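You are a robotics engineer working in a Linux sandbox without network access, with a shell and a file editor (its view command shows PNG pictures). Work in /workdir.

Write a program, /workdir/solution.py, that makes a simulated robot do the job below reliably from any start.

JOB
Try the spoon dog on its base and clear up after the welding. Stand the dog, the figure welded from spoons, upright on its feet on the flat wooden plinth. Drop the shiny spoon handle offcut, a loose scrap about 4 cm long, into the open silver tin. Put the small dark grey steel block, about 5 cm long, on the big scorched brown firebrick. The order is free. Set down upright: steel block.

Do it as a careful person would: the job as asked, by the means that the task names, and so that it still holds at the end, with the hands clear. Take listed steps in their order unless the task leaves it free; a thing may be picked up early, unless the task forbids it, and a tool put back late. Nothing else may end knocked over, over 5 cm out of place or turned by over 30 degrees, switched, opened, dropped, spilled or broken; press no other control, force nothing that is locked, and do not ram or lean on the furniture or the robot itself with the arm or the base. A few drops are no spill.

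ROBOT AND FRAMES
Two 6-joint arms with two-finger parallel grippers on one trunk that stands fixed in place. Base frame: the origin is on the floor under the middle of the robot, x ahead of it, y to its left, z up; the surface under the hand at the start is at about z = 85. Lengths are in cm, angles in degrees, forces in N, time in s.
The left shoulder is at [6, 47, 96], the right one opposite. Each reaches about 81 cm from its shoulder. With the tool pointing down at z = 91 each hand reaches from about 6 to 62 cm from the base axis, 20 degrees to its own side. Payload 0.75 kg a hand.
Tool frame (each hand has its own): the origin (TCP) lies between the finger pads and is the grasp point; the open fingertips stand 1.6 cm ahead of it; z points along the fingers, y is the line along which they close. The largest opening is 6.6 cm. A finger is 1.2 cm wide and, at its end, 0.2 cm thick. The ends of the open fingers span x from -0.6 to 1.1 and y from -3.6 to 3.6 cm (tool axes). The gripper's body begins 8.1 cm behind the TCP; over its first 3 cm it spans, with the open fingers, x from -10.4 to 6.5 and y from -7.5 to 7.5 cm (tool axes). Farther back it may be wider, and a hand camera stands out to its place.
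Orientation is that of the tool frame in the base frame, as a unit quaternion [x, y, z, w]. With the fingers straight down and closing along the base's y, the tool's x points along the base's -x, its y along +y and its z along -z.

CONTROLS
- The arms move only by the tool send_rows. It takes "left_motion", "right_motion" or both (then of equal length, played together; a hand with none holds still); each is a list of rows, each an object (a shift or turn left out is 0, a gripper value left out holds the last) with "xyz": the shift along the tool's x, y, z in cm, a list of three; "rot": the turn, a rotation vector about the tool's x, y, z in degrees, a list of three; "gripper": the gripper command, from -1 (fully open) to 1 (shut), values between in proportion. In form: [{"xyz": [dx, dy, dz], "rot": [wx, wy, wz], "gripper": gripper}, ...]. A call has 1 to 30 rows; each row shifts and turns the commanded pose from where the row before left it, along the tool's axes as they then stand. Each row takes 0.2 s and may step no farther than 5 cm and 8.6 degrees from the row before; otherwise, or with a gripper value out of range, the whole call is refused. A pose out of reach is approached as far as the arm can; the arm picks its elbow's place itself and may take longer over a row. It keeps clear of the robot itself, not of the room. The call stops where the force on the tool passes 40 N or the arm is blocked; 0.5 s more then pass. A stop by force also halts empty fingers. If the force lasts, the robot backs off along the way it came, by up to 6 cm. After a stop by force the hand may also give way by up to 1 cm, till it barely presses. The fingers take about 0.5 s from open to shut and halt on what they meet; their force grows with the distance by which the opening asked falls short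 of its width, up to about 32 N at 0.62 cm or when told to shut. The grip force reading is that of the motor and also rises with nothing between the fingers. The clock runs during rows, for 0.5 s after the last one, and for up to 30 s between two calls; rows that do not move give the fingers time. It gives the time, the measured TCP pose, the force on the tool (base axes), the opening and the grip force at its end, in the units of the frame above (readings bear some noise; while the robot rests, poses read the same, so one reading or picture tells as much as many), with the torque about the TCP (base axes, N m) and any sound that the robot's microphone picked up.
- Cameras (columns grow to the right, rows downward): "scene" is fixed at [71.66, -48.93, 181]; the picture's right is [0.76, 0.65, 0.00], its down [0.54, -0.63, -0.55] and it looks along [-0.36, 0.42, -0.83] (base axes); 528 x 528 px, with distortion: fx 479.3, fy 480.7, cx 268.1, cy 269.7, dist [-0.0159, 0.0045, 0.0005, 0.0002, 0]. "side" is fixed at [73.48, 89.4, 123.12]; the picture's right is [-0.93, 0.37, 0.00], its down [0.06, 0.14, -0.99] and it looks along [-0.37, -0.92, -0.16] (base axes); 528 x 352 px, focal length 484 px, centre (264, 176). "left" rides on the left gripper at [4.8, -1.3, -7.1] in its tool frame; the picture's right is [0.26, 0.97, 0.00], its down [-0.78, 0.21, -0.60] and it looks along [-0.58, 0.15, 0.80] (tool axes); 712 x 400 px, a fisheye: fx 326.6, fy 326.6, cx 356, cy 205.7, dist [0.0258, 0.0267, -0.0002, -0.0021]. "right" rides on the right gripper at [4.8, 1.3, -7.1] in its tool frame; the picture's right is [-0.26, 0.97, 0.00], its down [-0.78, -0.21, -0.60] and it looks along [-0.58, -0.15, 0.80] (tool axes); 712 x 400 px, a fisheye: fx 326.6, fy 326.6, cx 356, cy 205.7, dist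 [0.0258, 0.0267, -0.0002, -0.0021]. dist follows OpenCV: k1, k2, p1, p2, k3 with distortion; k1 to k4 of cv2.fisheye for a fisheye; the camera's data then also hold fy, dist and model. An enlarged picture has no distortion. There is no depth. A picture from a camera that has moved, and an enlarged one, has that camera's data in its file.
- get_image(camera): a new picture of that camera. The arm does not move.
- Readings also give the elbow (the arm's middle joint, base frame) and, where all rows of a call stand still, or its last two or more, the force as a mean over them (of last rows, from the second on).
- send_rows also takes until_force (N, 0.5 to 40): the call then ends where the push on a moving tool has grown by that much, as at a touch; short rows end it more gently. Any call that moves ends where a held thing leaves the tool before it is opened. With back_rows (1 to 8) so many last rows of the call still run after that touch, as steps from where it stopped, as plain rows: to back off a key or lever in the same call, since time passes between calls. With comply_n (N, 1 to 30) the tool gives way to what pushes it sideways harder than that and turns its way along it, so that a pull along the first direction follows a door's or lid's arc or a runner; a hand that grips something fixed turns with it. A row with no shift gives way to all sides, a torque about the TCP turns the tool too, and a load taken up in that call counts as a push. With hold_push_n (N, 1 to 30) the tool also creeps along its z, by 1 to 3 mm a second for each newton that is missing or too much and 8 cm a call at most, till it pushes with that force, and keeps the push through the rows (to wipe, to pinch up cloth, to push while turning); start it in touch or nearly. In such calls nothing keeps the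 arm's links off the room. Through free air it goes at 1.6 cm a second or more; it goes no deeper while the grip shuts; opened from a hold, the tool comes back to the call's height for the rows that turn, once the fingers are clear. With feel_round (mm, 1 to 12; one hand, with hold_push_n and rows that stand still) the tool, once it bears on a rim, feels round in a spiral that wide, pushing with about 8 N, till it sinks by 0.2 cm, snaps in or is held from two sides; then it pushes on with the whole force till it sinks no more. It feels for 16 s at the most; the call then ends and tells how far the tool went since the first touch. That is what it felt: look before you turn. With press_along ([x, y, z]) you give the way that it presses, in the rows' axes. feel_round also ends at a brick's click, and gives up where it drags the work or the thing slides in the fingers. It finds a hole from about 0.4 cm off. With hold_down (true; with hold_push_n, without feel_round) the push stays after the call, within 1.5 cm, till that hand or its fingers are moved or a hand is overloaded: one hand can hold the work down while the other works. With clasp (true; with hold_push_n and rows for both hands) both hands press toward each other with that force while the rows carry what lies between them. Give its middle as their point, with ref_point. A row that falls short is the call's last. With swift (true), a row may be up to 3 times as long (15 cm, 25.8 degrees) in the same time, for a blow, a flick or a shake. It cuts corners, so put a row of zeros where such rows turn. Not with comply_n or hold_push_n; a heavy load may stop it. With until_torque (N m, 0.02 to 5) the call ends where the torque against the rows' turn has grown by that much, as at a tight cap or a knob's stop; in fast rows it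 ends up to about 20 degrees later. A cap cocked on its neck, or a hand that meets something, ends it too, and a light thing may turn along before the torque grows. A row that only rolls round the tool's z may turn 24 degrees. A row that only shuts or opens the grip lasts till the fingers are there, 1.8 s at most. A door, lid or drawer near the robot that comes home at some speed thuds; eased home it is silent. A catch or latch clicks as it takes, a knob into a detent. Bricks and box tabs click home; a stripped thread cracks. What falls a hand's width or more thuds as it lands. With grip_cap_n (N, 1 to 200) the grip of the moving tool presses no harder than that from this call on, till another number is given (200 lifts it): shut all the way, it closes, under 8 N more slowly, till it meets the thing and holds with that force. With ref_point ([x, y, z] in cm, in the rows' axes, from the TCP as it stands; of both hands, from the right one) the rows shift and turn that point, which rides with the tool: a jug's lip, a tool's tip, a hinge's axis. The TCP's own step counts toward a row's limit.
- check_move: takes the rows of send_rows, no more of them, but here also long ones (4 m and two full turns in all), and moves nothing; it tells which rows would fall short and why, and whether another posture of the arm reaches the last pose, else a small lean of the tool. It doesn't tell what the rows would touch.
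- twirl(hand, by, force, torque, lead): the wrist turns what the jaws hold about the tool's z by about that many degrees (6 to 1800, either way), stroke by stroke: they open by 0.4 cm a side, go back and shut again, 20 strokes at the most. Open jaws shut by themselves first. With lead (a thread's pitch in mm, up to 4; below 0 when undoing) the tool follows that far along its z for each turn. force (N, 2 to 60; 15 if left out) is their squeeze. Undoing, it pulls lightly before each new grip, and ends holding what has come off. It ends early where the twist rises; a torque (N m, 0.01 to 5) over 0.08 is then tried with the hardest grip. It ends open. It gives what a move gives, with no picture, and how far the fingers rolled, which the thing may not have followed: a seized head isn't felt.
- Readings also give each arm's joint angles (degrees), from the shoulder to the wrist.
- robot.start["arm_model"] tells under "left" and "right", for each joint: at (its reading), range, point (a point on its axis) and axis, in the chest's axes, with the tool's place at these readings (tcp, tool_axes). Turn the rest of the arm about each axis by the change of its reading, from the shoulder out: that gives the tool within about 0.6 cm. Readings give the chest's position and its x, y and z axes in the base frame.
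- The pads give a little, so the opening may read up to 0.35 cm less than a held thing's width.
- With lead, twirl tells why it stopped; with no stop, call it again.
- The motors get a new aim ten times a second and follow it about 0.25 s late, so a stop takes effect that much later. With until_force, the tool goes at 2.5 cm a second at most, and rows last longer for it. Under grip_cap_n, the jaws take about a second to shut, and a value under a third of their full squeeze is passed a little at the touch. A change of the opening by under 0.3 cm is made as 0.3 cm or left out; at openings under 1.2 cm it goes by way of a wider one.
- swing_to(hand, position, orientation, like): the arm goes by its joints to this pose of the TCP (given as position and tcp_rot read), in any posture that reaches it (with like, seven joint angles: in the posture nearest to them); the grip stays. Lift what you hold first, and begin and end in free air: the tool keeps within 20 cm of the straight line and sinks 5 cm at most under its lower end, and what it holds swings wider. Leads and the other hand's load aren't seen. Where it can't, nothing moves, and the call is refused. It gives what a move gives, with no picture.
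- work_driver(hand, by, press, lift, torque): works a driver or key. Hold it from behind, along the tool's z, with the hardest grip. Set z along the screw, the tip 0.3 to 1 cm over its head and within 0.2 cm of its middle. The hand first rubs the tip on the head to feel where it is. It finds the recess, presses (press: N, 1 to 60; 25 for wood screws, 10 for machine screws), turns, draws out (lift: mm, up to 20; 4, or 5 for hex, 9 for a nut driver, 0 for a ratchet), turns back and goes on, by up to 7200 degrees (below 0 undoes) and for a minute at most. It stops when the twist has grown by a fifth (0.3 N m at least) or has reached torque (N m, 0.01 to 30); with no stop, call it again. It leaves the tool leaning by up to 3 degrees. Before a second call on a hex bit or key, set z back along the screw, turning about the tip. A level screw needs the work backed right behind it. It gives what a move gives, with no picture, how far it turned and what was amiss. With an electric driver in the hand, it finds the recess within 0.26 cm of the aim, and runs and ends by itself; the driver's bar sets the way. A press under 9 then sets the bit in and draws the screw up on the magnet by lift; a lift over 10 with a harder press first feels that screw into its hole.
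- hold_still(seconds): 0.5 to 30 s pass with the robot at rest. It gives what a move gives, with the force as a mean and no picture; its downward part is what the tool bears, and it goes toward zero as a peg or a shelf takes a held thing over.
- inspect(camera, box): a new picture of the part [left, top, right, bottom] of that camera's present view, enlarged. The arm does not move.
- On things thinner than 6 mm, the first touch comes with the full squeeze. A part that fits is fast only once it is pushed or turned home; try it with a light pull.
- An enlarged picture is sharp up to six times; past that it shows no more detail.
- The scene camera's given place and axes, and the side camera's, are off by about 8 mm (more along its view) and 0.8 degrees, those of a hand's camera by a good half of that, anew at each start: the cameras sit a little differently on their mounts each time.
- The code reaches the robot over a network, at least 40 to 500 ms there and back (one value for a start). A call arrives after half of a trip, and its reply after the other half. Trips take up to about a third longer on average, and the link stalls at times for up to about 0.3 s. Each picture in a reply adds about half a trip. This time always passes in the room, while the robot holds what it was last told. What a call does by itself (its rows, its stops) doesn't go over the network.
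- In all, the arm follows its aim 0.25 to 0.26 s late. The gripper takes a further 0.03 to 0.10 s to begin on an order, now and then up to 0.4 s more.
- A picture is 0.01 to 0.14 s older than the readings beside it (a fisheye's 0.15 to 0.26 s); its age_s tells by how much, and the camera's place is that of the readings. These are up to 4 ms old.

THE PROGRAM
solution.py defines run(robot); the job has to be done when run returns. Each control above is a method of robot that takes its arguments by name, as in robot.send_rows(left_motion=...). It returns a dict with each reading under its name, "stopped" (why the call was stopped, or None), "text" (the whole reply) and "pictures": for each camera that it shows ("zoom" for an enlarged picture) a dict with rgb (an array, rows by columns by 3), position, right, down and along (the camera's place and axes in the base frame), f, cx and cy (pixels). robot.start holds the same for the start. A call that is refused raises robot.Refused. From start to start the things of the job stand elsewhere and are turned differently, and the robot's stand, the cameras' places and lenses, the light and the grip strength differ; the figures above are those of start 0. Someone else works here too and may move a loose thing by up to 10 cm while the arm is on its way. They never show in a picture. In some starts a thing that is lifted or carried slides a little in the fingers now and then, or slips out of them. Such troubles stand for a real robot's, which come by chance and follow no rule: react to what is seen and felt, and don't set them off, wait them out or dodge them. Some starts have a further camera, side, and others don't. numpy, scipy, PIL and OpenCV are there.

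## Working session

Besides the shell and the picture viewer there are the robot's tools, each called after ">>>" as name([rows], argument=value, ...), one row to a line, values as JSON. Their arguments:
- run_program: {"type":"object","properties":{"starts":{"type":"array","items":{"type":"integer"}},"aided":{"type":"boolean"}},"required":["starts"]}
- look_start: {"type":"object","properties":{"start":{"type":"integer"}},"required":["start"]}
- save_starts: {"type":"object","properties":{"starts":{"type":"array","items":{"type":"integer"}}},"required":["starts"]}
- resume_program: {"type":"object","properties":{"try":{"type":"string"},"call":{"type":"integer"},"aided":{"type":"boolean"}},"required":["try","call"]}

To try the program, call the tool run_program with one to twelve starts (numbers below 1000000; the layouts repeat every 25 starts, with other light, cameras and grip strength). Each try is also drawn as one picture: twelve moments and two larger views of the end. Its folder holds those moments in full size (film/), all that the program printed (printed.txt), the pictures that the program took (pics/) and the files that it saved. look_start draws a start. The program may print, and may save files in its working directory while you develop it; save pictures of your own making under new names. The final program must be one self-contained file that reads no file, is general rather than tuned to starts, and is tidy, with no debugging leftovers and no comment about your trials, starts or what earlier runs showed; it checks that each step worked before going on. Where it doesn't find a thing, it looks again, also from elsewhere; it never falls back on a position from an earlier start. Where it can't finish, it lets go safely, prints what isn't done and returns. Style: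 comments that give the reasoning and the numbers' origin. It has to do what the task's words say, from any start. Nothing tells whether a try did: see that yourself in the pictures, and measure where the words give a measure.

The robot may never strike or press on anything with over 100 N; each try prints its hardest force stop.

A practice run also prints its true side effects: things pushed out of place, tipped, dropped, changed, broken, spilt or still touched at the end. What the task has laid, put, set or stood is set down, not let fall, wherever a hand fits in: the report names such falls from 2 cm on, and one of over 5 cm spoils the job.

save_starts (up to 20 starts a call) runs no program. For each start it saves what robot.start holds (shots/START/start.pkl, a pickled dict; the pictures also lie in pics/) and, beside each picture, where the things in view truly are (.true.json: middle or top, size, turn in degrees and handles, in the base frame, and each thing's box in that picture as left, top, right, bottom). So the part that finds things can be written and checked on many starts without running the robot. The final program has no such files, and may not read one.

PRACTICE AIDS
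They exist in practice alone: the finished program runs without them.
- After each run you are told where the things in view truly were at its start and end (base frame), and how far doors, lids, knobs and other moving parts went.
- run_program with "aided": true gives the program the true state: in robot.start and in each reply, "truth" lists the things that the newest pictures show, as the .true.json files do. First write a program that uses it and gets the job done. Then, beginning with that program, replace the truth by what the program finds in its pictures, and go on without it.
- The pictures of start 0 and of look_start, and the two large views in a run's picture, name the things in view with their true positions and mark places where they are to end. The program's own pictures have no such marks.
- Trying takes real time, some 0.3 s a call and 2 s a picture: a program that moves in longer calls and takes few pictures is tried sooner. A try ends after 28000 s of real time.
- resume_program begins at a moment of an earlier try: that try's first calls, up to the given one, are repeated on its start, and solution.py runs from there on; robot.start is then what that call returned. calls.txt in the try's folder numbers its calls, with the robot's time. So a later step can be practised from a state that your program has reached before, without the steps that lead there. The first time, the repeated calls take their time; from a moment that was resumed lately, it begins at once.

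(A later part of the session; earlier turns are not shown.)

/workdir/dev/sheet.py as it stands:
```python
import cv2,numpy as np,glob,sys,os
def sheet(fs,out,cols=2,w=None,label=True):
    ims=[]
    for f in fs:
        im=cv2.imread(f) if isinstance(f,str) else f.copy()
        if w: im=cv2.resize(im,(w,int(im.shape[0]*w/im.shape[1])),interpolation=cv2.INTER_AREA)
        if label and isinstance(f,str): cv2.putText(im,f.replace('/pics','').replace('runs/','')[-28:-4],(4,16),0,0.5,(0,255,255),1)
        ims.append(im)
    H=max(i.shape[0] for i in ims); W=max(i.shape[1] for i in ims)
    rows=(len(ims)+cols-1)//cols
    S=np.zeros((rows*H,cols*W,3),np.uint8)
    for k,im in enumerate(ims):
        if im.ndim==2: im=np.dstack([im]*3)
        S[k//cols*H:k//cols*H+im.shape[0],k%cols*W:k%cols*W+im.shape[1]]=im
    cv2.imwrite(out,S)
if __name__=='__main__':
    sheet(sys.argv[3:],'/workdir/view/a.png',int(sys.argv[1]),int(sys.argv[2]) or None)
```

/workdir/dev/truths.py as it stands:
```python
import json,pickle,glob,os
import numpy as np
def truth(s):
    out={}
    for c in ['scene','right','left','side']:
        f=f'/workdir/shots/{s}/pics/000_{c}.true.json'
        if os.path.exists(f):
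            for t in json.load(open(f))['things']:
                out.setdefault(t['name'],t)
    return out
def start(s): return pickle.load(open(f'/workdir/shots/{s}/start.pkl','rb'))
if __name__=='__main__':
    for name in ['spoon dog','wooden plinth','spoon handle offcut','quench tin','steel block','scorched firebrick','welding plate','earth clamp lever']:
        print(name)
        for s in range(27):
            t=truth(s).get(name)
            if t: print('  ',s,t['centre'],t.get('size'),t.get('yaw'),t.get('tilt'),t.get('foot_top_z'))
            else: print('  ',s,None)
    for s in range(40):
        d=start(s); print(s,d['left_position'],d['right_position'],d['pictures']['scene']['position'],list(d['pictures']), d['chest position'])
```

>>> run_program(starts=[243,232,205], aided=true)

```text
start 243: the program ran to its end; ended at 134 s after 54 calls; force stops 0; side effects: none; picture: runs/050_start243/film.png
truly, at the start (base frame, cm): spoon dog middle [43.6, 12.8, 96.2], turned -152.0 degrees; wooden plinth middle [35.5, -8.8, 88.2], turned -172.0 degrees; spoon handle offcut middle [30.4, 34.5, 87.5], turned -112.0 degrees; quench tin middle [66.5, 8.5, 90.7], turned 170.0 degrees; steel block middle [25.7, 14.1, 88.2], turned -101.0 degrees; scorched firebrick middle [41.9, 31.8, 88.5], turned -90.0 degrees; lamp arm middle [51.0, -55.4, 120.1], turned to 0.0 degrees (shut 0.0, open 35.0); earth clamp lever middle [26.3, 45.0, 89.8], turned to -1.0 degrees (shut 0.0, open 22.0); earth clamp middle [26.3, 44.6, 86.2], turned -90.0 degrees; lamp button middle [48.6, -56.2, 86.6], slid to -0.0 (shut 0.0, open 0.4); bent spoon leg middle [37.6, 54.5, 91.1], turned -110.0 degrees; welding plate middle [38.8, 9.7, 86.0], turned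 -90.0 degrees; bent spoon leg middle [32.9, 61.7, 91.1], turned -80.0 degrees; pliers middle [49.8, 51.1, 85.8], turned 90.0 degrees
truly, at the end (base frame, cm): spoon dog middle [43.6, 12.8, 96.2], turned -152.0 degrees; wooden plinth middle [35.5, -8.8, 88.2], turned -172.0 degrees; spoon handle offcut middle [24.7, 30.9, 86.6], turned -106.0 degrees; quench tin middle [66.5, 8.5, 90.7], turned 170.0 degrees; steel block middle [25.7, 14.1, 88.2], turned -101.0 degrees; scorched firebrick middle [41.9, 31.8, 88.5], turned -90.0 degrees; earth clamp lever middle [26.3, 45.0, 89.8], turned to -1.0 degrees (shut 0.0, open 22.0); earth clamp middle [26.3, 44.6, 86.2], turned -90.0 degrees; bent spoon leg middle [37.6, 54.5, 91.1], turned -110.0 degrees; lamp arm middle [51.0, -55.4, 120.1], turned to 0.0 degrees (shut 0.0, open 35.0); bent spoon leg middle [32.9, 61.7, 91.1], turned -80.0 degrees; pliers middle [49.8, 51.1, 85.8], turned 90.0 degrees; lamp button middle [48.6, -56.2, 86.6], slid to -0.0 (shut 0.0, open 0.4); welding plate middle [38.8, 9.7, 86.0], turned -90.0 degrees; broken firebrick middle [59.9, 46.0, 86.5], turned -90.0 degrees
truly, parts that move: lamp arm turns from 0 (shut) to 35 (open) degrees: 0 at the start, 0 to 0 on the way, 0 at the end; earth clamp lever turns from 0 (shut) to 22 (open) degrees: -1 at the start, -1 to -1 on the way, -1 at the end; lamp button slides from 0 (shut) to 4 (open) mm: -0 at the start, -0 to -0 on the way, -0 at the end; top bench drawer slides from 0 (shut) to 380 (open) mm: 0 at the start, 0 to 0 on the way, 0 at the end
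PINCH roll  9 shift     0 33N pushed  0.0 | tilt   6 gap 1.01 | tilt   6 gap 1.01 | tilt   6 gap 1.01 | tilt   6 gap 1.01
9 0.2 the offcut is not where it should be
not upright

start 232: the program ran to its end; ended at 603 s after 297 calls; force stops 0; side effects: none; picture: runs/050_start232/film.png
truly, at the start (base frame, cm): spoon dog middle [48.6, 7.8, 96.2], turned -152.0 degrees; wooden plinth middle [47.0, -11.1, 88.2], turned -179.0 degrees; spoon handle offcut middle [35.4, 29.5, 87.5], turned -112.0 degrees; quench tin middle [69.9, 15.4, 90.7], turned 94.0 degrees; steel block middle [30.5, 5.1, 88.2], turned -173.0 degrees; scorched firebrick middle [46.9, 26.8, 88.5], turned -90.0 degrees; earth clamp lever middle [31.3, 40.0, 89.8], turned to -1.0 degrees (shut 0.0, open 22.0); lamp arm middle [56.0, -60.4, 120.1], turned to 0.0 degrees (shut 0.0, open 35.0); earth clamp middle [31.3, 39.6, 86.2], turned -90.0 degrees; bent spoon leg middle [42.6, 49.5, 91.1], turned -110.0 degrees; bent spoon leg middle [37.9, 56.7, 91.1], turned -80.0 degrees; welding plate middle [43.8, 4.7, 86.0], turned -90.0 degrees; lamp button middle [53.6, -61.2, 86.6], slid to -0.0 (shut 0.0, open 0.4); pliers middle [54.8, 46.1, 85.8], turned 90.0 degrees
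truly, at the end (base frame, cm): spoon dog middle [48.6, 7.8, 96.2], turned -152.0 degrees; wooden plinth middle [47.0, -11.1, 88.2], turned -179.0 degrees; spoon handle offcut middle [31.9, 31.0, 87.5], turned -126.0 degrees; quench tin middle [69.9, 15.4, 90.7], turned 94.0 degrees; steel block middle [30.5, 5.1, 88.2], turned -173.0 degrees; scorched firebrick middle [42.0, 20.2, 88.5], turned -90.0 degrees; earth clamp lever middle [31.3, 40.0, 89.8], turned to -1.0 degrees (shut 0.0, open 22.0); earth clamp middle [31.3, 39.5, 86.2], turned -90.0 degrees; bent spoon leg middle [42.6, 49.5, 91.1], turned -110.0 degrees; bent spoon leg middle [37.9, 56.7, 91.1], turned -80.0 degrees; lamp arm middle [56.0, -60.4, 120.1], turned to 0.0 degrees (shut 0.0, open 35.0); pliers middle [54.8, 46.1, 85.8], turned 90.0 degrees; welding plate middle [43.8, 4.7, 86.0], turned -90.0 degrees; broken firebrick middle [64.9, 41.0, 86.5], turned -90.0 degrees; lamp button middle [53.6, -61.2, 86.6], slid to -0.0 (shut 0.0, open 0.4)
truly, parts that move: earth clamp lever turns from 0 (shut) to 22 (open) degrees: -1 at the start, -1.1 to -1 on the way, -1 at the end; lamp arm turns from 0 (shut) to 35 (open) degrees: 0 at the start, 0 to 0 on the way, 0 at the end; lamp button slides from 0 (shut) to 4 (open) mm: -0 at the start, -0 to -0 on the way, -0 at the end; top bench drawer slides from 0 (shut) to 380 (open) mm: 0 at the start, 0 to 0 on the way, 0 at the end
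9 0 the firebrick is not where it was
PINCH roll  9 shift     0 24N pushed -0.1 | tilt   6 gap 1.03 | tilt   6 gap 1.03 | tilt   6 gap 1.03 | tilt   6 gap 1.03
PINCH roll  9 shift   0.2 23N pushed  0.2 | tilt   3 gap 1.01 | tilt   3 gap 1.01 | tilt   3 gap 1.01 | tilt   3 gap 1.01
PINCH roll 12 shift   0.2 23N pushed  0.1 | tilt   8 gap 1.03 | tilt   8 gap 1.03 | tilt   8 gap 1.03 | tilt  10 gap 1.03
PINCH roll  6 shift   0.2 23N pushed  0.2 | tilt   0 gap 1.01 | tilt   1 gap 1.01 | tilt   1 gap 1.01 | tilt   0 gap 1.01
PINCH roll 12 shift     0 23N pushed  0.0 | tilt   7 gap 1.03 | tilt   7 gap 1.03 | tilt   8 gap 1.03 | tilt   7 gap 1.03
PINCH roll  9 shift  -0.2 23N pushed -0.1 | tilt   2 gap 1.01 | tilt   2 gap 1.01 | tilt   2 gap 1.01 | tilt   8 gap 1.03
PINCH roll  9 shift   0.4 23N pushed  0.4 | tilt   5 gap 1.03 | tilt   5 gap 1.03 | tilt   6 gap 1.03 | tilt   8 gap 1.03
PINCH roll 15 shift   0.3 23N pushed  0.3 | tilt   9 gap 1.01 | tilt   8 gap 1.01 | tilt   8 gap 1.01 | tilt   9 gap 1.01
PINCH roll 15 shift     0 23N pushed  0.0 | tilt   4 gap 1.01 | tilt   3 gap 1.01 | tilt   4 gap 1.01 | tilt   4 gap 1.01
PINCH roll 18 shift   0.3 23N pushed  0.0 | tilt   7 gap 1.01 | tilt   6 gap 1.01 | tilt   7 gap 1.01 | tilt   3 gap 1.01
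PINCH roll 15 shift  -0.2 18N pushed -0.1 | tilt   8 gap 0.99 | tilt  10 gap 0.99 | tilt   9 gap 0.99 | tilt   6 gap 0.00

start 205: the program ran to its end; ended at 462 s after 260 calls; force stops 6, the hardest at 49 N; side effects: none; picture: runs/050_start205/film.png
truly, at the start (base frame, cm): spoon dog middle [43.6, 2.8, 96.2], turned -152.0 degrees; wooden plinth middle [39.5, -17.6, 88.2], turned 0.0 degrees; spoon handle offcut middle [30.4, 24.5, 87.5], turned -112.0 degrees; quench tin middle [69.3, 9.8, 90.7], turned -21.0 degrees; steel block middle [26.7, 6.3, 88.2], turned -174.0 degrees; scorched firebrick middle [41.9, 21.8, 88.5], turned -90.0 degrees; earth clamp lever middle [26.3, 35.0, 89.8], turned to -1.0 degrees (shut 0.0, open 22.0); welding plate middle [38.8, -0.3, 86.0], turned -90.0 degrees; earth clamp middle [26.3, 34.6, 86.2], turned -90.0 degrees; bent spoon leg middle [37.6, 44.5, 91.1], turned -110.0 degrees; bent spoon leg middle [32.9, 51.7, 91.1], turned -80.0 degrees; pliers middle [49.8, 41.1, 85.8], turned 90.0 degrees
truly, at the end (base frame, cm): spoon dog middle [43.6, 2.8, 96.2], turned -152.0 degrees; wooden plinth middle [39.5, -17.6, 88.2], turned 0.0 degrees; spoon handle offcut middle [28.7, 25.4, 87.5], turned -102.0 degrees; quench tin middle [69.3, 9.8, 90.7], turned -21.0 degrees; steel block middle [26.7, 6.3, 88.2], turned -174.0 degrees; scorched firebrick middle [41.9, 21.8, 88.5], turned -90.0 degrees; earth clamp lever middle [26.3, 34.9, 89.8], turned to -1.0 degrees (shut 0.0, open 22.0); earth clamp middle [26.3, 34.5, 86.2], turned -90.0 degrees; bent spoon leg middle [37.6, 44.5, 91.1], turned -110.0 degrees; bent spoon leg middle [32.9, 51.7, 91.1], turned -80.0 degrees; pliers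 middle [49.8, 41.1, 85.8], turned 90.0 degrees; welding plate middle [38.8, -0.3, 86.0], turned -90.0 degrees; lamp arm middle [51.0, -65.4, 120.1], turned to 0.0 degrees (shut 0.0, open 35.0); lamp head middle [23.8, -51.7, 149.3], turned to 0.0 degrees (shut 0.0, open 60.0); broken firebrick middle [59.9, 36.0, 86.5], turned -90.0 degrees; teaspoon middle [39.9, 63.5, 85.4], turned -93.0 degrees
truly, parts that move: earth clamp lever turns from 0 (shut) to 22 (open) degrees: -1 at the start, -1.1 to -1 on the way, -1 at the end; spoon handle turns from 0 (shut) to 90 (open) degrees: 0 at the start, 0 to 0 on the way, 0 at the end; lamp arm turns from 0 (shut) to 35 (open) degrees: 0 at the start, 0 to 0 on the way, 0 at the end; lamp head turns from 0 (shut) to 60 (open) degrees: 0 at the start, 0 to 0 on the way, 0 at the end; lamp button slides from 0 (shut) to 4 (open) mm: -0 at the start, -0 to -0 on the way, -0 at the end; top bench drawer slides from 0 (shut) to 380 (open) mm: 0 at the start, 0 to 0 on the way, 0 at the end
9 0 the hand was stopped near the offcut
PINCH roll  9 shift     0 31N pushed  0.1 | tilt   8 gap 1.01 | tilt   7 gap 1.01 | tilt   7 gap 1.01 | tilt   9 gap 1.01
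PINCH roll  9 shift   0.2 31N pushed  0.1 | tilt   4 gap 1.01 | tilt   4 gap 1.01 | tilt   4 gap 1.01 | tilt   4 gap 1.01
PINCH roll 12 shift   0.2 31N pushed  0.1 | tilt   9 gap 1.01 | tilt   8 gap 1.03 | tilt   9 gap 1.01 | tilt   9 gap 1.01
PINCH roll  6 shift   0.2 31N pushed  0.2 | tilt   9 gap 1.01 | tilt   8 gap 1.01 | tilt   8 gap 1.01 | tilt   9 gap 1.01
PINCH roll 12 shift     0 31N pushed -0.1 | tilt   8 gap 0.99 | tilt   8 gap 0.99 | tilt   8 gap 0.99 | tilt  78 gap 0.18
PINCH roll  9 shift  -0.2 31N pushed  0.4 | tilt  81 gap 0.23 | tilt  82 gap 0.23 | tilt  81 gap 0.23 | tilt  81 gap 0.23
PINCH roll  9 shift   0.4 31N pushed  0.9 | tilt  81 gap 0.23 | tilt  82 gap 0.23 | tilt  82 gap 0.23 | tilt  81 gap 0.23
15 0.3 the hand was stopped near the offcut
15 0.3 the hand was stopped near the offcut
15 0.3 the hand was stopped near the offcut
15 0.3 the hand was stopped near the offcut
15 0.3 the hand was stopped near the offcut
```

```bash
cd /workdir && grep -n -B8 -A3 "TROUBLE" runs/050_start205/out.txt | cut -c1-220 | head -90; echo ------; tail -32 runs/050_start243/out.txt | cut -c1-200
```

```text
11-[15]   seek steel block True 0.65 2nd 0.24 [28.34  5.41 87.  ] 96  | true [28.2   5.41 88.2 ] yaw -84 tilt 0
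12-[15]   seek offcut True 0.53 2nd 0.26 [31.95 23.67 87.01] 70  | true [31.82 23.62 87.5 ] yaw 68 tilt 6
13-[16]  open [ 25.55  14.35 113.25]
14-[17] travel left True [31. 24. 96.] [25, 28, 30, 26] left 0.2 gap 2.19
15-[20]  move True left [-0.04 -0.05  0.02] 0.3
16-[22]   seek offcut True 0.58 2nd 0.33 [31.72 22.97 87.  ] 69  | true [31.82 23.62 87.5 ] yaw 68 tilt 6
17-[25]    STOP [] stopped in row 3 (left hand): the force on the tool passed its limit at 40 N (the readings are from after the stop); the commanded pose is now the measured one
18-[25]  move False left [0.12 0.14 0.51] 0.6
19:[25] TROUBLE the hand was stopped near the offcut
20-[26]  open [31.61 23.35 89.44]
21-[28]  open [30.66 23.8  96.49]
22-[29] travel left True [31. 24. 96.] [1] left 0.2 gap 2.12
--
72-[201]  move True left [ 0.03  0.03 -0.02] 0.3
73-[202]  open [30.5  24.8  89.07]
74-[205]   seek offcut True 0.53 2nd 0.37 [30.18 24.72 86.99] 78  | true [30.11 24.51 87.5 ] yaw 78 tilt 78
75-[206]  open [29.37 24.96 95.78]
76-[207] travel left True [28. 25. 96.] [2] left 0.1 gap 2.53
77-[210]  move True left [-0.03  0.12  0.17] 0.8
78-[215]    STOP [] stopped in row 3 (left hand): the force on the tool passed its limit at 40 N (the readings are from after the stop); the commanded pose is now the measured one
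79-[215]  move False left [-0.26  0.29  0.61] 1.3
80:[215] TROUBLE the hand was stopped near the offcut
81-[216]  open [29.66 24.78 89.71]
82-[218]  open [27.8  25.27 96.62]
83-[219] travel left True [28. 25. 96.] [1] left 0.3 gap 2.53
84-[222]  move True left [-0.18  0.    0.18] 0.3
85-[224]   seek steel block False 0.24 2nd 0.14 [28.98  5.45 87.  ] 80  | true [28.2   5.41 88.2 ] yaw -84 tilt 0
86-[227]    STOP [] stopped in row 2 (left hand): the force on the tool passed its limit at 41 N (the readings are from after the stop); the commanded pose is now the measured one
87-[227]  move False left [-0.26  0.33  0.61] 1.3
88:[227] TROUBLE the hand was stopped near the offcut
89-[228]  open [29.71 24.79 89.71]
90-[230]  open [27.92 25.29 96.66]
91-[231] travel left True [28. 25. 96.] [1] left 0.3 gap 2.53
92-[234]  move True left [ 0.1  -0.03 -0.06] 0.4
93-[238]    STOP [] stopped in row 2 (left hand): the force on the tool passed its limit at 48 N (the readings are from after the stop); the commanded pose is now the measured one
94-[238]  move False left [-0.19  0.36  0.99] 1.1
95:[238] TROUBLE the hand was stopped near the offcut
96-[239]  open [29.68 25.02 90.1 ]
97-[241]  open [27.9  25.47 97.1 ]
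98-[242] travel left True [28. 26. 96.] [1] left 0.3 gap 2.53
99-[245]  move True left [0.02 0.08 0.01] 0.3
100-[247]   seek steel block False 0.23 2nd 0.17 [29.07  5.3  87.  ] 76  | true [28.2   5.41 88.2 ] yaw -84 tilt 0
101-[248]    STOP [] stopped in row 7 (left hand): the force on the tool passed its limit at 49 N (the readings are from after the stop); the commanded pose is now the measured one
102-[248]  move False left [-0.19  0.2   1.03] 0.6
103:[248] TROUBLE the hand was stopped near the offcut
104-[249]  open [29.5  24.89 90.09]
105-[251]  open [27.7  25.34 97.09]
106-[252] travel left True [28. 25. 96.] [1] left 0.4 gap 2.53
107-[255]  move True left [ 0.07 -0.06 -0.02] 0.5
108-[257]   seek steel block False 0.24 2nd 0.15 [28.98  5.44 87.  ] 80  | true [28.2   5.41 88.2 ] yaw -84 tilt 0
109-[258]    STOP [] stopped in row 7 (left hand): the force on the tool passed its limit at 46 N (the readings are from after the stop); the commanded pose is now the measured one
110-[258]  move False left [-0.32  0.21  1.02] 0.8
111:[258] TROUBLE the hand was stopped near the offcut
112-[259]  open [29.5  24.87 90.09]
113-[260] end t 461.8
------
[7]   seek tin True 0.93 2nd 0.35 [68.36  8.73 85.  ] 1  | true [68.35  8.67 90.7 ] yaw 171 tilt 0
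[7]   seek spoon dog True 0.54 2nd 0.25 [45.54 12.68 87.  ] 29  | true [45.4  12.72 96.2 ] yaw 29 tilt 0
[7]   seek plinth True 0.93 2nd 0.66 [37.6  -9.01 86.99] 9  | true [37.55 -8.97 88.2 ] yaw -171 tilt 0
[7]   seek firebrick True 0.7 2nd 0.53 [43.51 31.68 87.  ] 1  | true [43.49 31.7  88.5 ] yaw 1 tilt 0
[8] travel right True [ 23.  -4. 113.] [49, 51] left 0.4 gap 6.59
[9]  look right (381, 426) [1.94 0.35 0.04] [ 0.4 -1.3 -2.5]
[10] travel right True [ 24. -47. 114.] [49, 51] left 0.3 gap 6.59
[11] travel left True [ 24.  26. 113.] [24, 24] left 0.4 gap 6.59
[12]  look left (349, 389) [ 1.83 -0.68 -0.01] [-0.3 -1.4 -0.2]
[12]   seek steel block True 0.61 2nd 0.29 [27.62 13.82 86.99] 170  | true [27.49 13.82 88.2 ] yaw -10 tilt 0
[12]   seek offcut True 0.59 2nd 0.42 [32.14 34.27 87.01] 69  | true [31.96 34.27 87.5 ] yaw 69 tilt 6
[13]  open [ 26.13  25.05 113.07]
[14] travel left True [31. 35. 96.] [24, 27, 28, 24] left 0.3 gap 2.23
[17]  move True left [-0.09  0.15  0.14] 0.5
[20]  move True left [ 0.05  0.04 -0.02] 0.4
[23]  shut gap 1.01 32.9
[31]  move True left [ 0.   -0.07  0.02] 0.1
[32]  open [32.01 34.65 88.84]
[36]  open [30.93 34.94 95.83]
[37] travel left True [31. 35. 96.] [0] left 0.1 gap 2.2
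[40]  move True left [ 0.27 -0.    0.04] 0.4
[42]   seek offcut False 0.46 2nd 0.42 [32.35 25.15 87.  ] -84  | true [26.3  30.61 86.6 ] yaw 75 tilt 37
[42] TROUBLE the offcut is not where it should be
[43]  open [31.39 35.1  91.83]
[45] travel left True [ 24.  47. 114.] [29, 31, 31, 30] left 0.3 gap 2.52
[50]   seek offcut False 0.44 2nd 0.33 [26.44 30.45 86.01] -92 lean 28 | true [26.3  30.61 86.6 ] yaw 75 tilt 37
[51] travel left True [ 24.  26. 113.] [24, 25] left 0.3 gap 2.52
[52]   seek offcut False 0.46 2nd 0.37 [26.46 30.76 86.22] 76 lean 28 | true [26.3  30.61 86.6 ] yaw 75 tilt 37
[52]   seek offcut False 0.46 2nd 0.37 [26.46 30.76 86.22] 76 lean 28 | true [26.3  30.61 86.6 ] yaw 75 tilt 37
[53] travel left True [ 31.  38. 113.] [19, 20, 20, 20] left 0.1 gap 2.52
[54]   seek offcut True 0.5 2nd 0.28 [26.42 30.71 86.21] 75 lean 28 | true [26.3  30.61 86.6 ] yaw 75 tilt 37
[54] end t 133.3
```

```bash
cd /workdir && cat dev/log.py
```

```text
# ---- dev logging
import pickle, time, traceback, sys
np.set_printoptions(precision=2,suppress=True,linewidth=200)
_run=run
NAMES={DOG:('spoon dog',180),BLOCK:('steel block',90),OFFCUT:('spoon handle offcut',180),PLINTH:('wooden plinth',0),BRICK:('scorched firebrick',90),TIN:('quench tin',0)}
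class Spy:
    def __init__(s,robot): s.r=robot; s.start=robot.start; s.Refused=robot.Refused; s.n=0; s.truth={t['name']:t for t in robot.start.get('truth',[])}; s.t=0
    def __getattr__(s,name):
        def call(**k):
            r=getattr(s.r,name)(**k); s.n+=1; s.t=r.get('t',s.t)
            for t in r.get('truth') or []: s.truth[t['name']]=t
            for p in (r.get('pictures') or {}).values(): p['n']=s.n
            if r.get('stopped') or 'out of reach' in r['text']: L('   STOP',[l[:150] for l in r['text'].split('\n') if 'reach' in l], r.get('stopped'))
            snd=[l for l in r['text'].split('\n') if 'sound' in l.lower() or 'heard' in l.lower() or 'thud' in l.lower()]
            if snd: L('   SOUND',snd,[k for k in r if 'sound' in k])
            return r
        return call
def L(*a): print(f'[{SPY.n}]',*a,file=OUT,flush=True)
def wrap(cls,name,after):
    f=getattr(cls,name)
    def g(*a,**k):
        r=f(*a,**k); after(r,*a,**k); return r
    setattr(cls,name,g)
def run(robot):
    global SPY,OUT
    SPY=Spy(robot); OUT=open('out.txt','w'); rec=[]; W=[np.eye(4)]
    def tr(shape):
        t=SPY.truth.get(NAMES[shape][0])
        return '' if not t else f"| true {apply(W[0],t['centre'])} yaw {(t['yaw']+NAMES[shape][1]+heading(W[0])+180)%360-180:.0f} tilt {t['tilt']}"
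    def vi(r,v,p): v.n=p.get('n',0); v.kind='zoom' if not p.get('model') else 'hand'
    wrap(View,'__init__',vi)
    def pack(views): return [(v.n,v.kind,v.frame,np.packbits(v.open),v.open.shape) for v in views]
    def plate(r,room,views):
        L('plate',[round(m[0],2) for m in room.debug[:2]])
        if r and 'welding plate' in SPY.truth:
            W[0]=room.bench.plate@inverse(pose(np.array(SPY.truth['welding plate']['centre'])+Z))
        rec.append(('plate',room.bench and room.bench.plate,W[0]))
    wrap(Room,'find_plate',plate)
    def seek(r,room,shape,views,near=None,*a,**k):
        m=room.debug; m=[(x[0],room.at[shape]) for x in m if np.allclose(facing(shape,x[1],room.at[shape]),room.at[shape]) or np.allclose(x[1],room.at[shape])]+m if r else m; T=m[0][1] if m else np.eye(4)
        other=max([s for s,U in m if np.linalg.norm((U-T)[:3,3])>1.5],default=0)
        moved=near is None or np.linalg.norm((T-near)[:3,3])>0.6
        if moved or not r or shape in FOCUS: L('  seek',shape.name,bool(r),round(m[0][0],2) if m else None,'2nd',round(other,2),T[:3,3],round(heading(T)),f'lean {lean(T):.0f}' if lean(T)>3 else '',tr(shape))
        rec.append(('seek',shape.name,pack(views),near,k.get('floors'),{s.name:T for s,T in room.at.items()},SPY.truth.get(NAMES[shape][0]),bool(r),m[:1]))
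    FOCUS=[]
    wrap(Room,'seek',seek)
    def look(r,arm,bench):
        g,f=arm.debug; e=twist_between(g,f[0]) if f else None
        (not f or np.abs(e[:3]).max()>.25) and L(' look',arm.side,tuple(map(int,getattr(bench,'debug',(0,0)))),*((e[:3],np.degrees(e[3:]).round(1)) if f else ('NO FIX',)))
    wrap(Arm,'look',look)
    wrap(Arm,'place',lambda r,arm,v,loc:isinstance(loc,partial) and L(' by dog',twist_between(arm.debug[0],arm.debug[1][0])[:3] if arm.debug[1] else 'NO DOG FIX'))
    wrap(Arm,'move',lambda r,arm,T,*a,**k:L(' move',r,'left',(inverse(arm.tool)@T)[:3,3],round(apart(arm.tool,T)[1],1)))
    wrap(Arm,'press',lambda r,arm,T,f:L(' press left',twist_between(arm.tool,T)[:3],'behind',(arm.read-arm.bearing)[:3,3],'gap',arm.gap,arm.reply[arm.side+'_force']))
    wrap(Arm,'relax',lambda r,arm:L(' relax',arm.tool[:3,3],arm.reply[arm.side+'_force']))
    wrap(Arm,'open_to',lambda r,arm,g:L(' open',arm.tool[:3,3]))
    wrap(Arm,'shut',lambda r,arm:L(' shut gap',arm.gap,arm.squeeze))
    wrap(Room,'travel',lambda r,room,arm,B,*a,**k:L('travel',arm.side,r,B[:3,3].round(),room.debug,'left',round(apart(arm.tool,B)[0],1),'gap',arm.gap))
    def inf(r,job,arm,shape,views):
        sc,before=job.debug; T=job.room.at[shape]; d=twist_between(np.eye(4),inverse(before)@T)
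        L('  in fingers',round(sc,2),*((T[:3,3],'pitch',round(pitch(T),1),'roll',round(np.degrees(np.arcsin(T[2,1])),1),'chg',d[:3],np.degrees(d[3:]).round(1)) if r else ('NONE',)),tr(shape))
        rec.append(('fingers',shape.name,pack(views),arm.tool,before,T,SPY.truth.get(NAMES[shape][0])))
    wrap(Job,'in_fingers',inf)
    def leg(r,pl):
        R=r.hold.grip[:3,:3]; FOCUS[:]=[pl.shape]
        L('PLAN',pl.shape.name,r.arm.side,f'dir{np.degrees(np.arctan2(R[1,2],R[0,2])):.0f} cam{"head" if R[0,0]>0 else "tail"} dip{-np.degrees(np.arcsin(R[2,2])):.0f}' if abs(R[2,1])>.8 else f'az{np.degrees(np.arctan2(-R[0,1],R[1,1])):.0f} roll{np.degrees(np.arcsin(R[2,1])):.0f} tilt{np.degrees(np.arctan2(-R[2,0],-R[2,2])):.0f}',f'cost {pl.debug:.1f}','last' if r.last else 'RELAY',r.target[:3,3])
    wrap(Planner,'leg',leg)
    wrap(Job,'order',lambda r,job:L('ORDER',[s.name for s in r]))
    wrap(Trouble,'__init__',lambda r,t,*a:L('TROUBLE',t))
    try: _run(SPY)
    except Exception: L(traceback.format_exc()); raise
    finally: pickle.dump(rec,open('rec.pkl','wb')); L('end t',SPY.t); OUT.close()
```

```bash
cd /workdir && ls runs/050_start205/pics | head -40; sed -n 1,45p runs/050_start205/calls.txt | cut -c1-160; sed -n 20,72p runs/050_start205/out.txt | cut -c1-170; cat dev/base.py
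```

```text
000_left.json
000_left.png
000_right.json
000_right.png
000_scene.json
000_scene.png
000_side.json
000_side.png
004_zoom.json
004_zoom.png
005_zoom.json
005_zoom.png
006_zoom.json
006_zoom.png
007_zoom.json
007_zoom.png
008_zoom.json
008_zoom.png
009_zoom.json
009_zoom.png
010_zoom.json
010_zoom.png
011_zoom.json
011_zoom.png
014_right.json
014_right.png
018_left.json
018_left.png
023_left.json
023_left.png
024_zoom.json
024_zoom.png
026_left.json
026_left.png
027_zoom.json
027_zoom.png
037_left.json
037_left.png
038_zoom.json
038_zoom.png
1 2.5 s send_rows
2 5.6 s send_rows
3 5.8 s inspect
4 6.0 s inspect
5 6.3 s inspect
6 6.6 s inspect
7 6.8 s inspect
8 7.1 s inspect
9 7.3 s inspect
10 7.6 s inspect
11 24.7 s send_rows
12 24.9 s get_image
13 29.8 s send_rows
14 33.8 s send_rows
15 33.9 s get_image
16 44.1 s send_rows
17 49.9 s send_rows
18 50.1 s get_image
19 50.6 s inspect
20 54.2 s send_rows
21 54.3 s get_image
22 54.7 s inspect
23 58.0 s send_rows
24 59.3 s send_rows
25 60.5 s send_rows
26 62.4 s send_rows
27 65.1 s send_rows
28 66.6 s send_rows
29 68.0 s send_rows
30 68.2 s get_image
31 68.7 s inspect
32 72.4 s send_rows
33 72.5 s get_image
34 72.9 s inspect
35 76.2 s send_rows
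36 77.5 s send_rows
37 78.8 s send_rows
38 80.1 s send_rows
39 80.3 s get_image
40 80.5 s inspect
41 82.5 s send_rows
42 82.7 s get_image
43 84.2 s send_rows
44 84.4 s get_image
45 95.1 s hold_still
[26]  open [31.61 23.35 89.44]
[28]  open [30.66 23.8  96.49]
[29] travel left True [31. 24. 96.] [1] left 0.2 gap 2.12
[31]   seek offcut True 0.65 2nd 0.32 [31.99 23.63 87.  ] 67  | true [31.82 23.62 87.5 ] yaw 68 tilt 6
[32]  move True left [0.04 0.09 0.09] 0.3
[34]   seek offcut True 0.58 2nd 0.35 [31.72 22.98 87.  ] 69  | true [31.82 23.62 87.5 ] yaw 68 tilt 6
[38]  move True left [-0.01 -0.06 -0.1 ] 0.4
[39]  look left (57, 64) NO FIX
[41]  shut gap 1.01 31.0
[50]  move True left [0.04 0.04 0.07] 0.3
[51]  open [31.5  23.24 88.87]
[54]   seek offcut True 0.63 2nd 0.33 [32.01 23.68 87.  ] 69  | true [31.82 23.62 87.5 ] yaw 69 tilt 6
[55]  open [30.5  23.49 95.45]
[56] travel left True [31. 24. 96.] [1] left 0.2 gap 2.21
[60]  move True left [ 0.05 -0.08 -0.03] 0.7
[64]  move True left [ 0.04  0.04 -0.1 ] 0.1
[67]  shut gap 1.01 31.3
[77]  move True left [ 0.02 -0.01 -0.08] 0.3
[78]  open [31.81 24.1  88.84]
[82]  open [30.72 24.45 95.57]
[83] travel left True [30. 25. 96.] [1] left 0.1 gap 2.21
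[87]  move True left [ 0.08 -0.03 -0.11] 0.2
[91]  move True left [-0.   -0.   -0.07] 0.2
[94]  shut gap 1.01 30.8
[103]  move True left [-0.02  0.09  0.03] 0.3
[104]  open [31.6  24.18 89.01]
[108]  open [30.15 24.68 95.61]
[109] travel left True [31. 24. 96.] [1] left 0.2 gap 2.21
[112]  move True left [0.05 0.13 0.15] 0.7
[115]  move True left [-0.06  0.05 -0.06] 0.4
[118]  shut gap 1.01 31.3
[127]  move True left [ 0.02  0.02 -0.02] 0.3
[128]  open [31.53 24.2  88.9 ]
[132]  open [30.81 24.41 95.52]
[133] travel left True [30. 25. 96.] [1] left 0.1 gap 2.21
[136]  move True left [0.05 0.06 0.25] 0.6
[139]  move True left [-0.05  0.1  -0.08] 0.2
[142]  shut gap 0.99 30.3
[152]  move True left [0.02 0.05 0.04] 0.4
[153]  open [31.68 24.24 89.  ]
[157]  open [30.21 24.66 95.53]
[158] travel left True [31. 25. 96.] [1] left 0.2 gap 2.19
[161]  move True left [0.05 0.09 0.11] 0.7
[164]  move True left [-0.05  0.02  0.06] 0.4
[167]  shut gap 0.23 30.4
[177]  move True left [-0.04  0.02  0.02] 0.3
[178]  open [31.33 24.5  88.96]
[182]  open [30.19 24.77 95.63]
[183] travel left True [29. 25. 96.] [1] left 0.2 gap 2.71
[186]  move True left [ 0.07 -0.01  0.16] 0.2
[189]  move True left [-0.03  0.03  0.11] 0.2
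[192]  shut gap 0.23 31.1
[201]  move True left [ 0.03  0.03 -0.02] 0.3
import sys,json,pickle,glob,time,os
sys.path.insert(0,'/workdir/dev')
for f in sorted(glob.glob('/workdir/src/*.py')): exec(compile(open(f).read(),f,'exec'))
from sheet import sheet
from truths import truth,start
np.set_printoptions(precision=2,suppress=True,linewidth=170)
def pic(path):
    d=json.load(open(path+'.json')); d['rgb']=cv2.imread(path+'.png')[...,::-1].copy(); return d
def load(path): return View(pic(path))
def draw(v,E,col=(0,255,0),im=None,k=1):
    if im is None: im=cv2.resize(v.rgb[...,::-1],None,fx=k,fy=k,interpolation=cv2.INTER_CUBIC)
    for u,w in (v.project(E[:,:3])+0.5)*k-0.5:
        if abs(u)<5000 and abs(w)<5000: cv2.circle(im,(int(round(u*8)),int(round(w*8))),6,col,-1,cv2.LINE_AA,3)
    return im
def rd(r,h): return pose(r[h+'_position'],Rotation.from_quat(r[h+'_tcp_rot']).as_matrix())
```

```bash
cd /workdir && cat dev/recs.py; cat dev/sheet.py; python3 - <<'EOF'
import sys; sys.path.insert(0,'dev')
import cv2,numpy as np
a=cv2.imread('runs/050_start205/pics/026_left.png'); b=cv2.imread('runs/050_start205/pics/027_zoom.png')
print(a.shape,b.shape)
a=cv2.resize(a[100:400,200:560],None,fx=2.4,fy=2.4,interpolation=cv2.INTER_CUBIC)
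b=cv2.resize(b,(a.shape[0],a.shape[0]))
cv2.imwrite('view/a.png',np.hstack([a,b]))
EOF
```

```text
from base import *
SH={s.name:s for s in (DOG,BLOCK,OFFCUT,PLINTH,BRICK,TIN)}
OFFS={DOG:180,BLOCK:90,OFFCUT:180,PLINTH:0,BRICK:90,TIN:0}
class Run:
    def __init__(s,d):
        s.d=d if d.startswith('/') else '/workdir/runs/'+d
        s.rec=pickle.load(open(s.d+'/rec.pkl','rb'))
        calls=[int(l.split()[0]) for l in open(s.d+'/calls.txt') if l.split()[-1] in('get_image','inspect')]
        files=sorted(f[:-4] for f in glob.glob(s.d+'/pics/*.png') if not os.path.basename(f).startswith('000'))
        files.sort(key=lambda f:int(os.path.basename(f).split('_')[0]))
        s.file=dict(zip(calls,files)); s.cache={}
        p=[r for r in s.rec if r[0]=='plate'][-1]; s.plate,s.W=p[1],p[2]
    def views(s,packed):
        out=[]
        for n,kind,frame,bits,shape in packed:
            if n not in s.cache:
                if len(s.cache)>12: s.cache.clear()
                s.cache[n]=load(s.file[n])
            v=s.cache[n].at(frame); v.open=np.unpackbits(bits)[:shape[0]*shape[1]].reshape(shape); v.n=n; v.kind=kind; out.append(v)
        return out
    def room(s,at):
        r=Room.__new__(Room); r.upset=None; r.bench=s.__dict__.setdefault('bench',Bench(s.plate)); r.at={SH[k]:T for k,T in at.items()}; return r
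    def true(s,shape,t):
        c=apply(s.W,t['centre']); h={DOG:9.2,BLOCK:1.2,OFFCUT:.5,PLINTH:1.25,BRICK:1.45,TIN:5.75}[shape]
        return pose(c-h*Z,turn(Z,t['yaw']+OFFS[shape]+heading(s.W)))
import cv2,numpy as np,glob,sys,os
def sheet(fs,out,cols=2,w=None,label=True):
    ims=[]
    for f in fs:
        im=cv2.imread(f) if isinstance(f,str) else f.copy()
        if w: im=cv2.resize(im,(w,int(im.shape[0]*w/im.shape[1])),interpolation=cv2.INTER_AREA)
        if label and isinstance(f,str): cv2.putText(im,f.replace('/pics','').replace('runs/','')[-28:-4],(4,16),0,0.5,(0,255,255),1)
        ims.append(im)
    H=max(i.shape[0] for i in ims); W=max(i.shape[1] for i in ims)
    rows=(len(ims)+cols-1)//cols
    S=np.zeros((rows*H,cols*W,3),np.uint8)
    for k,im in enumerate(ims):
        if im.ndim==2: im=np.dstack([im]*3)
        S[k//cols*H:k//cols*H+im.shape[0],k%cols*W:k%cols*W+im.shape[1]]=im
    cv2.imwrite(out,S)
if __name__=='__main__':
    sheet(sys.argv[3:],'/workdir/view/a.png',int(sys.argv[1]),int(sys.argv[2]) or None)
(400, 712, 3) (528, 528, 3)
```

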